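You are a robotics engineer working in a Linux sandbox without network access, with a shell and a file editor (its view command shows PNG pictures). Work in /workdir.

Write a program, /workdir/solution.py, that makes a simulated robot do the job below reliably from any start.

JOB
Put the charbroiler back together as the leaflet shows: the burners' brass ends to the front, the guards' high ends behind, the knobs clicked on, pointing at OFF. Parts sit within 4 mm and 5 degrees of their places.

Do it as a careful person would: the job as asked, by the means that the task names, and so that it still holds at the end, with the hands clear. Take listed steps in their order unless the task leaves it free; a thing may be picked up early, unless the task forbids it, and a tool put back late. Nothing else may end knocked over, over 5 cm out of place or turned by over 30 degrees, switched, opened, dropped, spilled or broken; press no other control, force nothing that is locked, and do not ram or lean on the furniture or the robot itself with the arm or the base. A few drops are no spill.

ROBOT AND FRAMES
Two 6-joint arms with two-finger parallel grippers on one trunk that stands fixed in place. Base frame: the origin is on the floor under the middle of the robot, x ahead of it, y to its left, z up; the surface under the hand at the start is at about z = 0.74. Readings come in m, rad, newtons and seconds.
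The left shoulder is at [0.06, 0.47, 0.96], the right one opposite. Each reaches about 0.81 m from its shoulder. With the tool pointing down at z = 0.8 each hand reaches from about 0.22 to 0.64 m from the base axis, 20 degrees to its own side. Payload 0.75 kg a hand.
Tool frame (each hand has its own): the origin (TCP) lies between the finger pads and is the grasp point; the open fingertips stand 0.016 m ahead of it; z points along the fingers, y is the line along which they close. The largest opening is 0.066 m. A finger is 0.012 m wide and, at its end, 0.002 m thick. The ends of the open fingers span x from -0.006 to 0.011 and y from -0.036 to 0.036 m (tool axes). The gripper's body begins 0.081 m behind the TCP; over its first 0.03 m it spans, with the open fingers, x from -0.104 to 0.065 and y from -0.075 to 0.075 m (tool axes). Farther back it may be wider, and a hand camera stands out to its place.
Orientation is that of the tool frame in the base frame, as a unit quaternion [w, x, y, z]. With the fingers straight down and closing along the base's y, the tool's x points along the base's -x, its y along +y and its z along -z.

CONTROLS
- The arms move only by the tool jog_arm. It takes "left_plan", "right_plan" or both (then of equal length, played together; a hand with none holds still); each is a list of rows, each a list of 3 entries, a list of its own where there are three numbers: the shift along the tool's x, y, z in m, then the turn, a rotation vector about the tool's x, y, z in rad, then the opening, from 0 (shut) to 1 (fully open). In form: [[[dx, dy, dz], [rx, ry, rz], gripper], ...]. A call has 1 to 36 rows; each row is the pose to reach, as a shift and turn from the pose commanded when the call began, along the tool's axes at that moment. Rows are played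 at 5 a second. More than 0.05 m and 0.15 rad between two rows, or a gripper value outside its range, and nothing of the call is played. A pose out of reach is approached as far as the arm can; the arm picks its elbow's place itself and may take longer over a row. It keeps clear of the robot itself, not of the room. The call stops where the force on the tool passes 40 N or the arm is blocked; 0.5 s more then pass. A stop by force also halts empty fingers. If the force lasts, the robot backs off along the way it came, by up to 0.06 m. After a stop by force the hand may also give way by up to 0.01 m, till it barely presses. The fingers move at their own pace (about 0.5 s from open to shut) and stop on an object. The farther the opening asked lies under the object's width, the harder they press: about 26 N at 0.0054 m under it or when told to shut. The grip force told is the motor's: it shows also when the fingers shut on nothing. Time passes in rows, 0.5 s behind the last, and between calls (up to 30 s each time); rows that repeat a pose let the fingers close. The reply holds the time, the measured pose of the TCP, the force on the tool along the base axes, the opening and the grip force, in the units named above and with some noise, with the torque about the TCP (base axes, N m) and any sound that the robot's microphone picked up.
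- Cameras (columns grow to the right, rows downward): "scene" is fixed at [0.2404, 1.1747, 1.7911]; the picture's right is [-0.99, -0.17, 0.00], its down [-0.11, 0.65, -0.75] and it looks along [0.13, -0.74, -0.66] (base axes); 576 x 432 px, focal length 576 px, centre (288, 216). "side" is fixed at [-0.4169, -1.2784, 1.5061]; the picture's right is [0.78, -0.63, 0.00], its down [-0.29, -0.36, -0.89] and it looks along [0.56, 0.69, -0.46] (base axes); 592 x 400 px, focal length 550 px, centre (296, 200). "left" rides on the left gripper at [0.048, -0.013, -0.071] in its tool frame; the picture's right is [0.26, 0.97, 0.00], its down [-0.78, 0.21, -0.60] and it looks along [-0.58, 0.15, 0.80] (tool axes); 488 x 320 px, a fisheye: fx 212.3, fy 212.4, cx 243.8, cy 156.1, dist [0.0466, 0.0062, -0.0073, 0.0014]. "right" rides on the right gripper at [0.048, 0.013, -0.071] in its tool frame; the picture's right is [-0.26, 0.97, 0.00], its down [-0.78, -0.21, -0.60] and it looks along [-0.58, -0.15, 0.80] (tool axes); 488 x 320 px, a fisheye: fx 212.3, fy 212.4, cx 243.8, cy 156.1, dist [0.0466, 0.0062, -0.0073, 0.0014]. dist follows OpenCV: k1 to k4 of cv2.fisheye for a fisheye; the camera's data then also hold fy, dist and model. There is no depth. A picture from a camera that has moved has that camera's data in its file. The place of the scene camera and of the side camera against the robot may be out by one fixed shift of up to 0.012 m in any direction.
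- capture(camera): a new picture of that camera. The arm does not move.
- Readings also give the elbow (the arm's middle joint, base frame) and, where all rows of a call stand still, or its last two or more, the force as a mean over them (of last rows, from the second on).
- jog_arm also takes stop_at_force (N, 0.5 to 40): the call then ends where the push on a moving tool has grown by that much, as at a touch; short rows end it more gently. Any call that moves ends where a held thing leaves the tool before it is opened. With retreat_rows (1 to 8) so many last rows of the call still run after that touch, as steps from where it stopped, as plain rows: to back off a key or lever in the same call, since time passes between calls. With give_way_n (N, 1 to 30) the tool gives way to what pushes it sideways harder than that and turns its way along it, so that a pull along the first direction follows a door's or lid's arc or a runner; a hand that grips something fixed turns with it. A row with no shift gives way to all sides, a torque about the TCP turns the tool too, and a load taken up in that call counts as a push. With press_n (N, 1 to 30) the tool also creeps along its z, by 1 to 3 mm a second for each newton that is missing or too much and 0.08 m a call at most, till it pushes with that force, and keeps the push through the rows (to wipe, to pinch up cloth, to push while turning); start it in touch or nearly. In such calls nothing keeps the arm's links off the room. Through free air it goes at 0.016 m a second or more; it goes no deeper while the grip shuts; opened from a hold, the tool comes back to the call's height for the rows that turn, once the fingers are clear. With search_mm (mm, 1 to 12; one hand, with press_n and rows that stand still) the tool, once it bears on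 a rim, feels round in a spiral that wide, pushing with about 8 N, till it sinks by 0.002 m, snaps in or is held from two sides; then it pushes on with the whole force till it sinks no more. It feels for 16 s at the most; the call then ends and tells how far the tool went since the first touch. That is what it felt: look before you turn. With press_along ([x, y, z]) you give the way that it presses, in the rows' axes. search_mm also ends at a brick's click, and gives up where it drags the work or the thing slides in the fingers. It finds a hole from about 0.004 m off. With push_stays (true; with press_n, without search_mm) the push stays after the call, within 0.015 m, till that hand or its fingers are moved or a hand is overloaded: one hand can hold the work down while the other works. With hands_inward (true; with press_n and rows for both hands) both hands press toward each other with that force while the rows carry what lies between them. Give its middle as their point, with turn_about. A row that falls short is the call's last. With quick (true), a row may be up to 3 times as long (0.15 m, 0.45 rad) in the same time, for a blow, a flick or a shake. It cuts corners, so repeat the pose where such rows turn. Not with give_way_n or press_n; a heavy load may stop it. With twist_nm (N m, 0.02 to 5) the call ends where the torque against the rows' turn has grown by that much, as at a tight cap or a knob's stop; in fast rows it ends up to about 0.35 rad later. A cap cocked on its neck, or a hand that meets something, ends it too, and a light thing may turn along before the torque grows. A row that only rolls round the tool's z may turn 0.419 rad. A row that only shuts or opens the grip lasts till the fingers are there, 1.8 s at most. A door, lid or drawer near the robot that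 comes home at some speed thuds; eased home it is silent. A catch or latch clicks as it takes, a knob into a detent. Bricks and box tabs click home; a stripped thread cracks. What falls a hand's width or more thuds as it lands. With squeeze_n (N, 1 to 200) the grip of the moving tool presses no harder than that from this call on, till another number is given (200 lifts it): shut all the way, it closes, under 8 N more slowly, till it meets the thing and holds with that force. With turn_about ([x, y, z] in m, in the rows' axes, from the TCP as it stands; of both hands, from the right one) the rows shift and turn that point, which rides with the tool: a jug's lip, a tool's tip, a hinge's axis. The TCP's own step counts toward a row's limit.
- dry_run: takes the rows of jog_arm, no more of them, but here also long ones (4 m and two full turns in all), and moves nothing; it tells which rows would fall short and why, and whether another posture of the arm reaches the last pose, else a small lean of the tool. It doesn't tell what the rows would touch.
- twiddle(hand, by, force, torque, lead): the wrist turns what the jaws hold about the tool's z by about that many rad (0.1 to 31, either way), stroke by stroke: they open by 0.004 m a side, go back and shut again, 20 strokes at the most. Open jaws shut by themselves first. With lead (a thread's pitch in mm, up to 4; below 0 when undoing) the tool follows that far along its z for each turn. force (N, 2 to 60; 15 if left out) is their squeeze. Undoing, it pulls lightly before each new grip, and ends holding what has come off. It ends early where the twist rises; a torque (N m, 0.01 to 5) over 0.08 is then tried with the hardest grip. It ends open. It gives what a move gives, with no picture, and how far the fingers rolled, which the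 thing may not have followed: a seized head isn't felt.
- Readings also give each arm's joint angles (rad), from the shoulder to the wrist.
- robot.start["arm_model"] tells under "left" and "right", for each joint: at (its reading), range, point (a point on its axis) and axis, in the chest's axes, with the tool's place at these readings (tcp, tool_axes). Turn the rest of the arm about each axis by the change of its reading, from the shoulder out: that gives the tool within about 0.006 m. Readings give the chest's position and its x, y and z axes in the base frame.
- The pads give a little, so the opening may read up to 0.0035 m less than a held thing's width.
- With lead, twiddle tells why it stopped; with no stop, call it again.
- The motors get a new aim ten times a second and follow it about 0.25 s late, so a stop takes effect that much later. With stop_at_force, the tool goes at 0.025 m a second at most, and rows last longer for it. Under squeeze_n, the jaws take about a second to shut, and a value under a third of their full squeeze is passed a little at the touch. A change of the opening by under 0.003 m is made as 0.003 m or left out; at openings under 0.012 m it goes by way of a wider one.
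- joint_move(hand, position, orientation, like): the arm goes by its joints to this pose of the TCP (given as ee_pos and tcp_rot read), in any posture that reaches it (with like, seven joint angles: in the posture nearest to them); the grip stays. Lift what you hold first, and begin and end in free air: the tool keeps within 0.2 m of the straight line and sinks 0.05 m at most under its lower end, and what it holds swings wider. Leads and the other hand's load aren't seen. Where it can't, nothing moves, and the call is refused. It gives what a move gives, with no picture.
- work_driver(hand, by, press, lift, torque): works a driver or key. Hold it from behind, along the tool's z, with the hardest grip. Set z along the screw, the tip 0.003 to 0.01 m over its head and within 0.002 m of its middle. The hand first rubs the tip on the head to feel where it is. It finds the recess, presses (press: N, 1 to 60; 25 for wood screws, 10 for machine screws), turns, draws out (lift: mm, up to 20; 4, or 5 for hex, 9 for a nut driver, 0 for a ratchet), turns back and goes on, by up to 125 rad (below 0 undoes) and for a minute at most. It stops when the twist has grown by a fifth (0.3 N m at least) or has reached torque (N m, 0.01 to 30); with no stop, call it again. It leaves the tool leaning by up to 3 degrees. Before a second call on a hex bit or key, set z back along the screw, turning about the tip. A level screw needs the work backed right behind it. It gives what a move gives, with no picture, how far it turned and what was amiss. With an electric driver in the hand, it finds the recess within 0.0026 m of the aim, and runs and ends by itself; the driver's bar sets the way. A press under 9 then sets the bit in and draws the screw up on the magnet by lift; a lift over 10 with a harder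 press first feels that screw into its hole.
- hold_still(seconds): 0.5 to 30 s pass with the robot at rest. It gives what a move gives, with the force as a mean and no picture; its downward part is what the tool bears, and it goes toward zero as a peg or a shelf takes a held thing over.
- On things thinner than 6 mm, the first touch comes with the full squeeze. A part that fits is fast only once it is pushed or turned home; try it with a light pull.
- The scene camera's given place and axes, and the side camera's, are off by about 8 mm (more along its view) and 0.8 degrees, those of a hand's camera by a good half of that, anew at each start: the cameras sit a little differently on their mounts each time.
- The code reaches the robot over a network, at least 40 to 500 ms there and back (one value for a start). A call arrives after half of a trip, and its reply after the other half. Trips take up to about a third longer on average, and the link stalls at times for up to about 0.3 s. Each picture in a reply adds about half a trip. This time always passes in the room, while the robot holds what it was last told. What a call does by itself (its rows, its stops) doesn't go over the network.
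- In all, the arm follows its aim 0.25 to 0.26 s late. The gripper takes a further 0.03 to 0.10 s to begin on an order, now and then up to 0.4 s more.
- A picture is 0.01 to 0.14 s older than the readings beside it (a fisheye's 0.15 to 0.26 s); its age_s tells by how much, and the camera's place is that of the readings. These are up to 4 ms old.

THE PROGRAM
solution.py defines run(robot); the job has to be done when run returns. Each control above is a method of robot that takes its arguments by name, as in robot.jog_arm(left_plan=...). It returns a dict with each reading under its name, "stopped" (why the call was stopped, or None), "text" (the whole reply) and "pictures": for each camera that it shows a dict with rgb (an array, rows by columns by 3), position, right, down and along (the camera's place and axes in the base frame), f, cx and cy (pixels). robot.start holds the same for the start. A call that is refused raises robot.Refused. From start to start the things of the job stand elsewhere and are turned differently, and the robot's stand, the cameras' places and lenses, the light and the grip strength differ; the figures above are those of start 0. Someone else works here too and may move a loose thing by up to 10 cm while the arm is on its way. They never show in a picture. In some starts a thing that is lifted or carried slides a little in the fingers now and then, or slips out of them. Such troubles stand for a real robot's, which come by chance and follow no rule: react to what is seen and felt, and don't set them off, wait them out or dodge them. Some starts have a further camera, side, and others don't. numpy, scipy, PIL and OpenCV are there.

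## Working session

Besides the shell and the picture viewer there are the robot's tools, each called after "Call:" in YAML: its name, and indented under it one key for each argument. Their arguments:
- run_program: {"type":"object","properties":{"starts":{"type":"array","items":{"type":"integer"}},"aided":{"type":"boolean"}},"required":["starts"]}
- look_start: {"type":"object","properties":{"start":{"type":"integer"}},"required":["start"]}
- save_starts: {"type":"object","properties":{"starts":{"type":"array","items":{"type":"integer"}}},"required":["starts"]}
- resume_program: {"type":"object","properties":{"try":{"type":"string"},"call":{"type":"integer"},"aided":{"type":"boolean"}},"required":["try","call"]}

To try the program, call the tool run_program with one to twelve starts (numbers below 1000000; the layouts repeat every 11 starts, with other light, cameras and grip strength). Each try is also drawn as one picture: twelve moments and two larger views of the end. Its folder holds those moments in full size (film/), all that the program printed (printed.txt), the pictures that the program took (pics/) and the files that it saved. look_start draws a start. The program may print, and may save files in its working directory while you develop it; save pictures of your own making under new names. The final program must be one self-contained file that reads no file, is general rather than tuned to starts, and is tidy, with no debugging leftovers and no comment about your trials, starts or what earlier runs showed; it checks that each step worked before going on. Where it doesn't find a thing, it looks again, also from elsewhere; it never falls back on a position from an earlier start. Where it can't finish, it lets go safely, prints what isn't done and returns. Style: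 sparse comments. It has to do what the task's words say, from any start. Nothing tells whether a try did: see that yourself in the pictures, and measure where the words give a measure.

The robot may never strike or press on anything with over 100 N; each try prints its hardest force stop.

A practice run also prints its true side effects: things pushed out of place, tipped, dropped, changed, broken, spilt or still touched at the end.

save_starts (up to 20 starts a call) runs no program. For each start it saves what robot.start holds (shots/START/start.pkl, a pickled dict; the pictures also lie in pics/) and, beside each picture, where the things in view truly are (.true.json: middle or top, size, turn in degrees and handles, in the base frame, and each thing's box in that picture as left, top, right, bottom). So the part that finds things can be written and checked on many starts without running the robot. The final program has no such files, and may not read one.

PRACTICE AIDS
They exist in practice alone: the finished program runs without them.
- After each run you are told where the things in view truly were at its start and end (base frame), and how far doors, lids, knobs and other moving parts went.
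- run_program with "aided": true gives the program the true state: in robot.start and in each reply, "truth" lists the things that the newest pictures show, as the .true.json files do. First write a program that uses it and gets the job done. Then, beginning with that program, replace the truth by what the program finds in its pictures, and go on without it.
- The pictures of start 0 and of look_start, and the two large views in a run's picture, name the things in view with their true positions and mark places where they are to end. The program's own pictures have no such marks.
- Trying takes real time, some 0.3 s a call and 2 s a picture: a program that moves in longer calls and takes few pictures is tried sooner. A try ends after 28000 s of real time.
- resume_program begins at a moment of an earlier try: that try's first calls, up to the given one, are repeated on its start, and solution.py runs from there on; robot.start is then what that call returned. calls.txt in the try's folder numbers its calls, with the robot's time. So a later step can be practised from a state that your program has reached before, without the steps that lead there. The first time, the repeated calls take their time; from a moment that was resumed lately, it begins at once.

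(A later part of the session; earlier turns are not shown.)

```bash
cd /workdir; cat dev/dbg.py off.py t3.py t15.py t7.py build.sh
```

```text
# ======== development hooks
import pickle, time, traceback
np.set_printoptions(precision=1, suppress=True, linewidth=200)
KNAME = {'tube burner': 'burner', 'flame radiant': 'radiant', 'cast iron grate': 'grate', 'splash guard': 'guard', 'grease trough': 'trough', 'gas knob': 'knob'}
class Spy:
    def __init__(s, robot): s.r, s.start, s.Refused, s.n, s.truth, s.last, s.t = robot, robot.start, robot.Refused, 0, robot.start.get('truth'), robot.start, 0
    def __getattr__(s, name):
        def call(**kw):
            s.n += 1
            r = getattr(s.r, name)(**kw)
            if name == 'capture': s.truth, s.raw = r.get('truth'), r['pictures'][kw['camera']]
            else:
                s.last, s.t = r, r.get('time_s', s.t)
                extra = [l for l in r['text'].split('\n') if any(w in l.lower() for w in ('sound', 'heard', 'click', 'thud', 'reach', 'short', 'left the', 'slid'))]
                if r.get('stopped') or extra or len(kw) > 1 and name == 'jog_arm': log('!!', name, r.get('stopped'), ' / '.join(l for l in r['text'].split('\n') if not l.startswith(('left_', 'right_', 'chest', 'time_s')))[:330])
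            return r
        return call
SPY = None; W = np.eye(4); DUMP = []; JOB = None
def log(*a): print('%4d' % SPY.n, *a, flush=True, file=OUT)
def true_poses():
    return [(KNAME[t['name']], flat(t['centre'][0], t['centre'][1], (t['yaw'] + (0 if t['name'] == 'grease trough' else 90)) * DEG, t['foot_top_z'][0]), t) for t in SPY.truth or [] if t['name'] in KNAME]
def versus(part):
    c = [(norm((inv(W) @ T)[:3, 3] - part.pose[:3, 3]), inv(W) @ T, t) for k, T, t in true_poses() if k == part.kind.name]
    if not c: return ''
    d, T, t = min(c, key=lambda x: x[0])
    if d > .06: return 'true: none near'
    T = min((T @ u for u in part.kind.turns), key=lambda U: norm(U - part.pose))
    mid = carry(part.pose, (part.kind.shape.low + part.kind.shape.high) / 2)
    e = (np.r_[T[:2, 3], t['centre'][2]] - mid) @ rz(yaw_of(part.pose))
    return 'true-mine %s yaw %.1f' % (e / MM, wrap(yaw_of(T) - yaw_of(part.pose)) / DEG)
def desc(s):
    G = s.grasp; rel = inv(s.spot.pose) @ s.pose
    return '%s p%.0f r%.0f o%.0f w%.0f t%.0f z%.0f op%.1f h%.0f' % (s.arm.hand[0], np.arcsin(G[2, 0]) / DEG, np.arcsin(G[2, 1]) / DEG, carry(G, FINGERTIP - (0, 0, .004))[0] / MM, s.width / MM, np.arcsin(rel[2, 1]) / DEG, rel[2, 3] / MM, (s.opening - s.width) / 2 / MM, s.hover / MM)
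def hook(cls, name):
    def deco(f):
        old = getattr(cls, name); setattr(cls, name, lambda *a, **k: f(old, *a, **k))
    return deco
def tw(T): d = untwist(T); return np.r_[d[:3] / MM, d[3:] / DEG]
FITS = []
@hook(Fit, '__init__')
def _(old, s, pic, shape, guess, cov, *a, **k):
    old(s, pic, shape, guess, cov, *a, **k); FITS.append((shape, s, guess)); del FITS[:-12]
@hook(Job, 'survey')
def _(old, job):
    global W
    old(job); b = job.bench
    log('survey', {k.name: b.missing(k) for k in KINDS if b.missing(k)}, 'body', b.body[:2, 3] / MM, '%.2f' % (yaw_of(b.body) / DEG), 'cpu %.0f' % time.process_time())
    tr = [(KNAME[t['name']], np.array(t['centre'][:2])) for t in SPY.start.get('truth') or [] if t['name'] in KNAME]
    if tr:
        pairs = [(p.pose[:2, 3], min((c for k, c in tr if k == p.kind.name), key=lambda c: norm(c - p.pose[:2, 3]), default=np.zeros(2))) for p in b.parts]
        A, B = map(np.array, zip(*[(a, c) for a, c in pairs if norm(a - c) < .03]))
        a, c = A - A.mean(0), B - B.mean(0); yaw = np.arctan2((a[:, 0] * c[:, 1] - a[:, 1] * c[:, 0]).sum(), (a * c).sum())
        W = frame(np.r_[B.mean(0) - rz(yaw)[:2, :2] @ A.mean(0), 0], rz(yaw))
        log('W', tw(W), 'rms %.1f' % (np.sqrt(((A @ W[:2, :2].T + W[:2, 3] - B) ** 2).mean()) / MM), 'true body', (W @ b.body)[:2, 3] / MM, '%.2f' % (yaw_of(W @ b.body) / DEG))
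TARGET = None
@hook(Bench, 'look')
def _(old, b, arm, *a, **k):
    before, held = arm.tool(), arm.held; del FITS[:]
    v = old(b, arm, *a, **k)
    f = [f for s, f, g in FITS if s is BODY]
    txt = 'look ' + ('body n%d s%.2f' % (f[-1].count, f[-1].support) if f else '') + ' dtool %s' % tw(inv(before) @ arm.tool())
    if arm.part:
        f = [f for s, f, g in FITS if s is arm.part.kind.shape]
        if f: txt += ' | load s%.2f d%s' % (f[-1].support, tw(inv(held) @ arm.held))
        if TARGET is not None: m = misfit(arm.part.kind, arm.part.pose, TARGET) / MM; txt += ' | x%.1f y%.1f,%.1f z%.1f,%.1f' % (m[:, 0].mean(), *m[:, 1], *m[:, 2])
        txt += ' ' + versus(arm.part)
    log(txt)
    DUMP.append(dict(n=SPY.n, raw=SPY.raw, hand=arm.hand, q=arm.q, camera=v.camera, cov=v.cov, mount=arm.mount, opening=arm.opening, held=arm.held, load=b.parts.index(arm.part) if arm.part else None, body=b.body, parts=[(p.kind.name, p.pose, p.seat) for p in b.parts], truth=SPY.truth, W=W))
    return v
@hook(Bench, 'measure')
def _(old, b, part, *a, **k):
    before = part.pose; del FITS[:]
    ok = old(b, part, *a, **k); f = max((f for s, f, g in FITS if s is part.kind.shape), key=lambda f: f.merit)
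    log('measure', part.kind.name, bool(ok), 'n%d s%.2f' % (f.count, f.support), 'd', tw(inv(before) @ part.pose), versus(part)); return ok
@hook(Plan, '__init__')
def _(old, P, b, part, *a, **k):
    t = time.process_time(); old(P, b, part, *a, **k)
    log('PLAN', part.kind.name, (part.pose[:3, 3] / MM).round(), 'cost %.1f %.1fs' % (P.cost, time.process_time() - t), 'seat', P.steps[-1].spot.seat if P.steps else None, ' | '.join(desc(s) for s in P.steps))
@hook(Job, 'put')
def _(old, job, stance, *a):
    global TARGET
    TARGET = stance.pose
    try: return old(job, stance, *a)
    finally: TARGET = None
@hook(Arm, 'set_fingers')
def _(old, arm, w):
    before = arm.tool(); old(arm, w)
    if w == 0 or arm.part: log('fingers %.1f -> %.1f' % (w / MM, arm.opening / MM), 'F%.0f' % SPY.last[arm.hand + '_gripper_force'], 'moved', tw(inv(before) @ arm.tool()))
@hook(Arm, 'creep')
def _(old, arm, goal, point=None, *a, **k):
    old(arm, goal, point, *a, **k)
    p = goal[:3, 3] if point is None else point
    if VERBOSE: log('  creep err', (carry(arm.tool() @ inv(goal), p) - p) / MM, untwist(arm.tool() @ inv(goal))[3:] / DEG)
MOVES = []
@hook(Arm, 'move')
def _(old, arm, path, pace=FAST, rest=0, free=True):
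    q0, c0, side = arm.q, unchain(arm.command), arm.play.side
    old(arm, path, pace, rest, free)
    MOVES.append(dict(n=SPY.n, t=SPY.t, hand=arm.hand, q0=q0, c0=c0, side0=side, side=arm.play.side, path=np.array(path), c=unchain(arm.command), q=arm.q, pace=pace, rest=rest, free=free, load=arm.part and arm.part.kind.name, held=arm.held, force=SPY.last[arm.hand + '_wrist_force']))
@hook(Rake, '__init__')
def _(old, r, b, part):
    old(r, b, part); log('RAKE', part.kind.name, (r.shift / MM, r.opening, r.lengthwise) if r.tools else None, [round(np.arccos(-T[2, 2]) / DEG) for T in r.tools])
VERBOSE = True
main = run
def run(robot):
    global SPY
    SPY = Spy(robot)
    global OUT
    OUT = open('log.txt', 'w')
    try: main(SPY)
    except Exception: print(traceback.format_exc()[-600:]); log(traceback.format_exc())
    log('END sim %.0f s cpu %.0f s' % (SPY.t, time.process_time()))
    pickle.dump(DUMP, open('dump.pkl', 'wb')); pickle.dump(MOVES, open('moves.pkl', 'wb'))
import pickle, time, json, glob
for f in sorted(glob.glob('/workdir/src/*.py')): exec(compile(open(f).read(),f,'exec'))
from mont import mont
np.set_printoptions(precision=3, suppress=True, linewidth=170)
def draw(pic,items,s=2,gamma=.6):
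    im=cv2.resize((255*(pic.rgb[...,::-1]/255)**gamma).astype(np.uint8),None,fx=s,fy=s,interpolation=cv2.INTER_CUBIC)
    for e,hit in items:
        for k,uv in enumerate(e.uv):
            h=1 if hit is None else hit[k]
            cv2.circle(im,tuple(np.rint(((uv+.5)*s-.5)*8).astype(int)),6,(0,255,0) if h>.4 else (0,0,255),-1,cv2.LINE_AA,3)
    return im
def darkmask(pic,hand):
    poly=np.array([[0,320],[0,205],[50,200],[171,122],[186,144],[164,320],[0,320],[408,320],[315,112],[315,84],[488,108],[488,320]])
    if hand=='left': poly=poly*[-1,1]+[487,0]+[-0,10]
    m=np.zeros_like(pic.free); cv2.fillPoly(m,[poly.astype(np.int32)],1); return cv2.dilate(m,np.ones((9,9),np.uint8))
KNAME={'tube burner':'burner','flame radiant':'radiant','cast iron grate':'grate','splash guard':'guard','grease trough':'trough','gas knob':'knob'}
def tpose(t):
    k=KNAME[t['name']]; return k,flat(t['centre'][0],t['centre'][1],(t['yaw']+(0 if k=='trough' else 90))*DEG,t['foot_top_z'][0])
def truth(n):
    seen={}
    for f in glob.glob('/workdir/shots/%d/pics/*.true.json'%n):
        for t in json.load(open(f))['things']: seen[tuple(t['centre'])]=t
    return [tpose(t) for t in seen.values() if t['name'] in KNAME]
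def views(run):
    st,log=pickle.load(open('/workdir/runs/%s/log.pkl'%run,'rb')); last=st; out=[]
    for e in log:
        if e[0]=='go': last=e[4]
        elif e[1] in HANDS: out.append((e[1],e[4]['pictures'][e[1]],last))
    return out
def surveys():
    return {int(d.split('start')[1]):d for d in sorted(glob.glob('/workdir/runs/01[01]_start*'))}
class Fake: pass
def calibrated(n):
    st,log=pickle.load(open(surveys()[n]+'/log.pkl','rb')); r=Fake(); r.start=st
    body,*cal=pickle.load(open('/workdir/cal.pkl','rb'))[n]; V=[]; arms=[]
    for h,c in zip(HANDS,cal):
        arm=Arm(r,h); arm.mount,arm.errors,arm.cov=c; arms.append(arm)
        for q,p in [(q,Picture(p)) for c,q,p in log if c==h][1:]:
            for P in fingers_at(.066): p.hide(carry(inv(arm.mount),P),3)
            arm.q=q; V.append((p,arm.camera(),arm.camera_cov()))
    return body,arms,V,-(arms[0].errors[:3]+arms[1].errors[:3])/2*(1,1,0)
def tmatch(kind,T,tr,off):
    best=(9,0)
    for k,P in tr:
        if k==kind.name: best=min(best,(norm(P[:2,3]-T[:2,3]-off[:2]),min(abs(wrap(yaw_of(P@t)-yaw_of(T)))/DEG for t in kind.turns)))
    return best
exec(open('off.py').read())
import sys,os
K={k.name:k for k in KINDS}
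def load(n):
    st,log=pickle.load(open(surveys()[n]+'/log.pkl','rb')); r=Fake(); r.start=st
    B=Bench(r); B.body,cal,parts=pickle.load(open('view/bench%d.pkl'%n,'rb'))
    for a,c in zip(B.arms,cal): a.mount,a.errors,a.cov=c
    B.parts=[Part(K[k],T) for k,T in parts]
    if n==11: B.parts.append(Part(GRATE,flat(.743,-.365,-70*DEG)))
    for s in SIDES: B.far[s]=max(p.points()[:,0].max() for p in B.parts if (p.pose[1,3]-B.body[1,3])*s>0)
    B.wide=max(.8,max(abs(p.points()[:,1]).max() for p in B.parts)+.02)
    return B
def desc(s):
    G=s.grasp; T=s.pose; rel=inv(s.spot.pose)@T
    return '%s p%.0f r%.0f o%.0f t%.0f y%.0f z%.0f op%.1f h%.0f'%(s.arm.hand[0],np.arcsin(G[2,0])/DEG,np.arcsin(G[2,1])/DEG,carry(G,FINGERTIP-(0,0,.004))[0]/MM,np.arcsin(rel[2,1])/DEG,rel[1,3]/MM,rel[2,3]/MM,(s.opening-s.width)/2/MM,s.hover/MM)
if __name__=='__main__':
  for n in map(int,sys.argv[1:]):
    B=load(n); print('==',n,B.body[:2,3],B.far,B.wide)
    for kind in KINDS:
        if kind.name not in os.environ.get('K',kind.name):
            for k,p in enumerate([p for p in B.parts if p.kind is kind]): p.seat=k; p.pose=B.body@kind.seats[k]
        while True:
            todo=[p for p in B.parts if p.kind is kind and p.seat is None]
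            if not todo: break
            free=[k for k in range(len(kind.seats)) if all(p.seat!=k for p in B.parts if p.kind is kind)]
            if kind is GRATE: free=[k for k in free if k//2==free[0]//2]
            t=time.time(); part=min(todo,key=lambda p:p.pose[0,3]); P=Plan(B,part,free)
            print(kind.name,'%.2f %.2f'%tuple(part.pose[:2,3]),'cost %.1f %.1fs'%(P.cost,time.time()-t),P.steps[-1].spot.seat if P.steps else None,' | '.join(desc(s) for s in P.steps[:1]+P.steps[-1:]),len(P.steps))
            part.seat=P.steps[-1].spot.seat if P.steps else free[0]; part.pose=B.body@kind.seats[part.seat]
exec(open('off.py').read())
import sys
K={k.name:k for k in KINDS}
def get(run,n):
    return next(d for d in pickle.load(open('runs/%s/dump.pkl'%run,'rb')) if d['n']==n)
def panel(d,gamma=0.6,s=1.5,overlay=True):
    pic=Picture(d['raw']); im=(255*(pic.rgb/255)**gamma).astype(np.uint8); im=cv2.resize(im,None,fx=s,fy=s,interpolation=cv2.INTER_CUBIC)
    if overlay:
      for i,(k,T,seat) in enumerate(d['parts']):
        if norm(T[:3,3]-d['camera'][:3,3])>.3: continue
        E=Edges(pic,K[k].shape,inv(d['camera'])@T,spacing=7)
        for u in E.uv: cv2.circle(im,tuple(int(x) for x in ((u+.5)*s-.5).round()),1,(0,255,0) if i==d['load'] else (0,200,255),-1)
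    cv2.putText(im,str(d['n']),(5,20),0,.7,(255,255,0),2)
    return im
if __name__=='__main__':
    ims=[panel(get(*(a.split(':')[0],int(a.split(':')[1])))) for a in sys.argv[1:]]
    if len(ims)%2: ims.append(0*ims[0])
    cv2.imwrite('view/a.png',np.vstack([np.hstack(ims[i:i+2]) for i in range(0,len(ims),2)])[...,::-1])
exec(open('off.py').read())
import sys
M=pickle.load(open(sys.argv[1]+'/moves.pkl','rb'))
a,b=int(sys.argv[2]),int(sys.argv[3])
np.set_printoptions(precision=0,suppress=True,linewidth=220)
f=lambda v:' '.join('%4.0f'%x for x in v)
for m in M:
    if a<=m['n']<=b:
        print('%3d %s %s r%d %-4s'%(m['n'],m['hand'][0],'S' if m['pace']<.01 else 'F',m['rest'],(m['load'] or '')[:4]),'dc',f((m['c']-m['c0'])*1e3),'| dq',f((m['q']-m['q0'])*1e3),'| q-c',f((m['q']-m['c'])*1e3),'| F',f(m['force']))
#!/bin/bash
# usage: build.sh [extra files appended for experiments]
cd /workdir; cat src/*.py "$@" > solution.py; python -c "import ast;ast.parse(open('solution.py').read())"; wc -l solution.py
```

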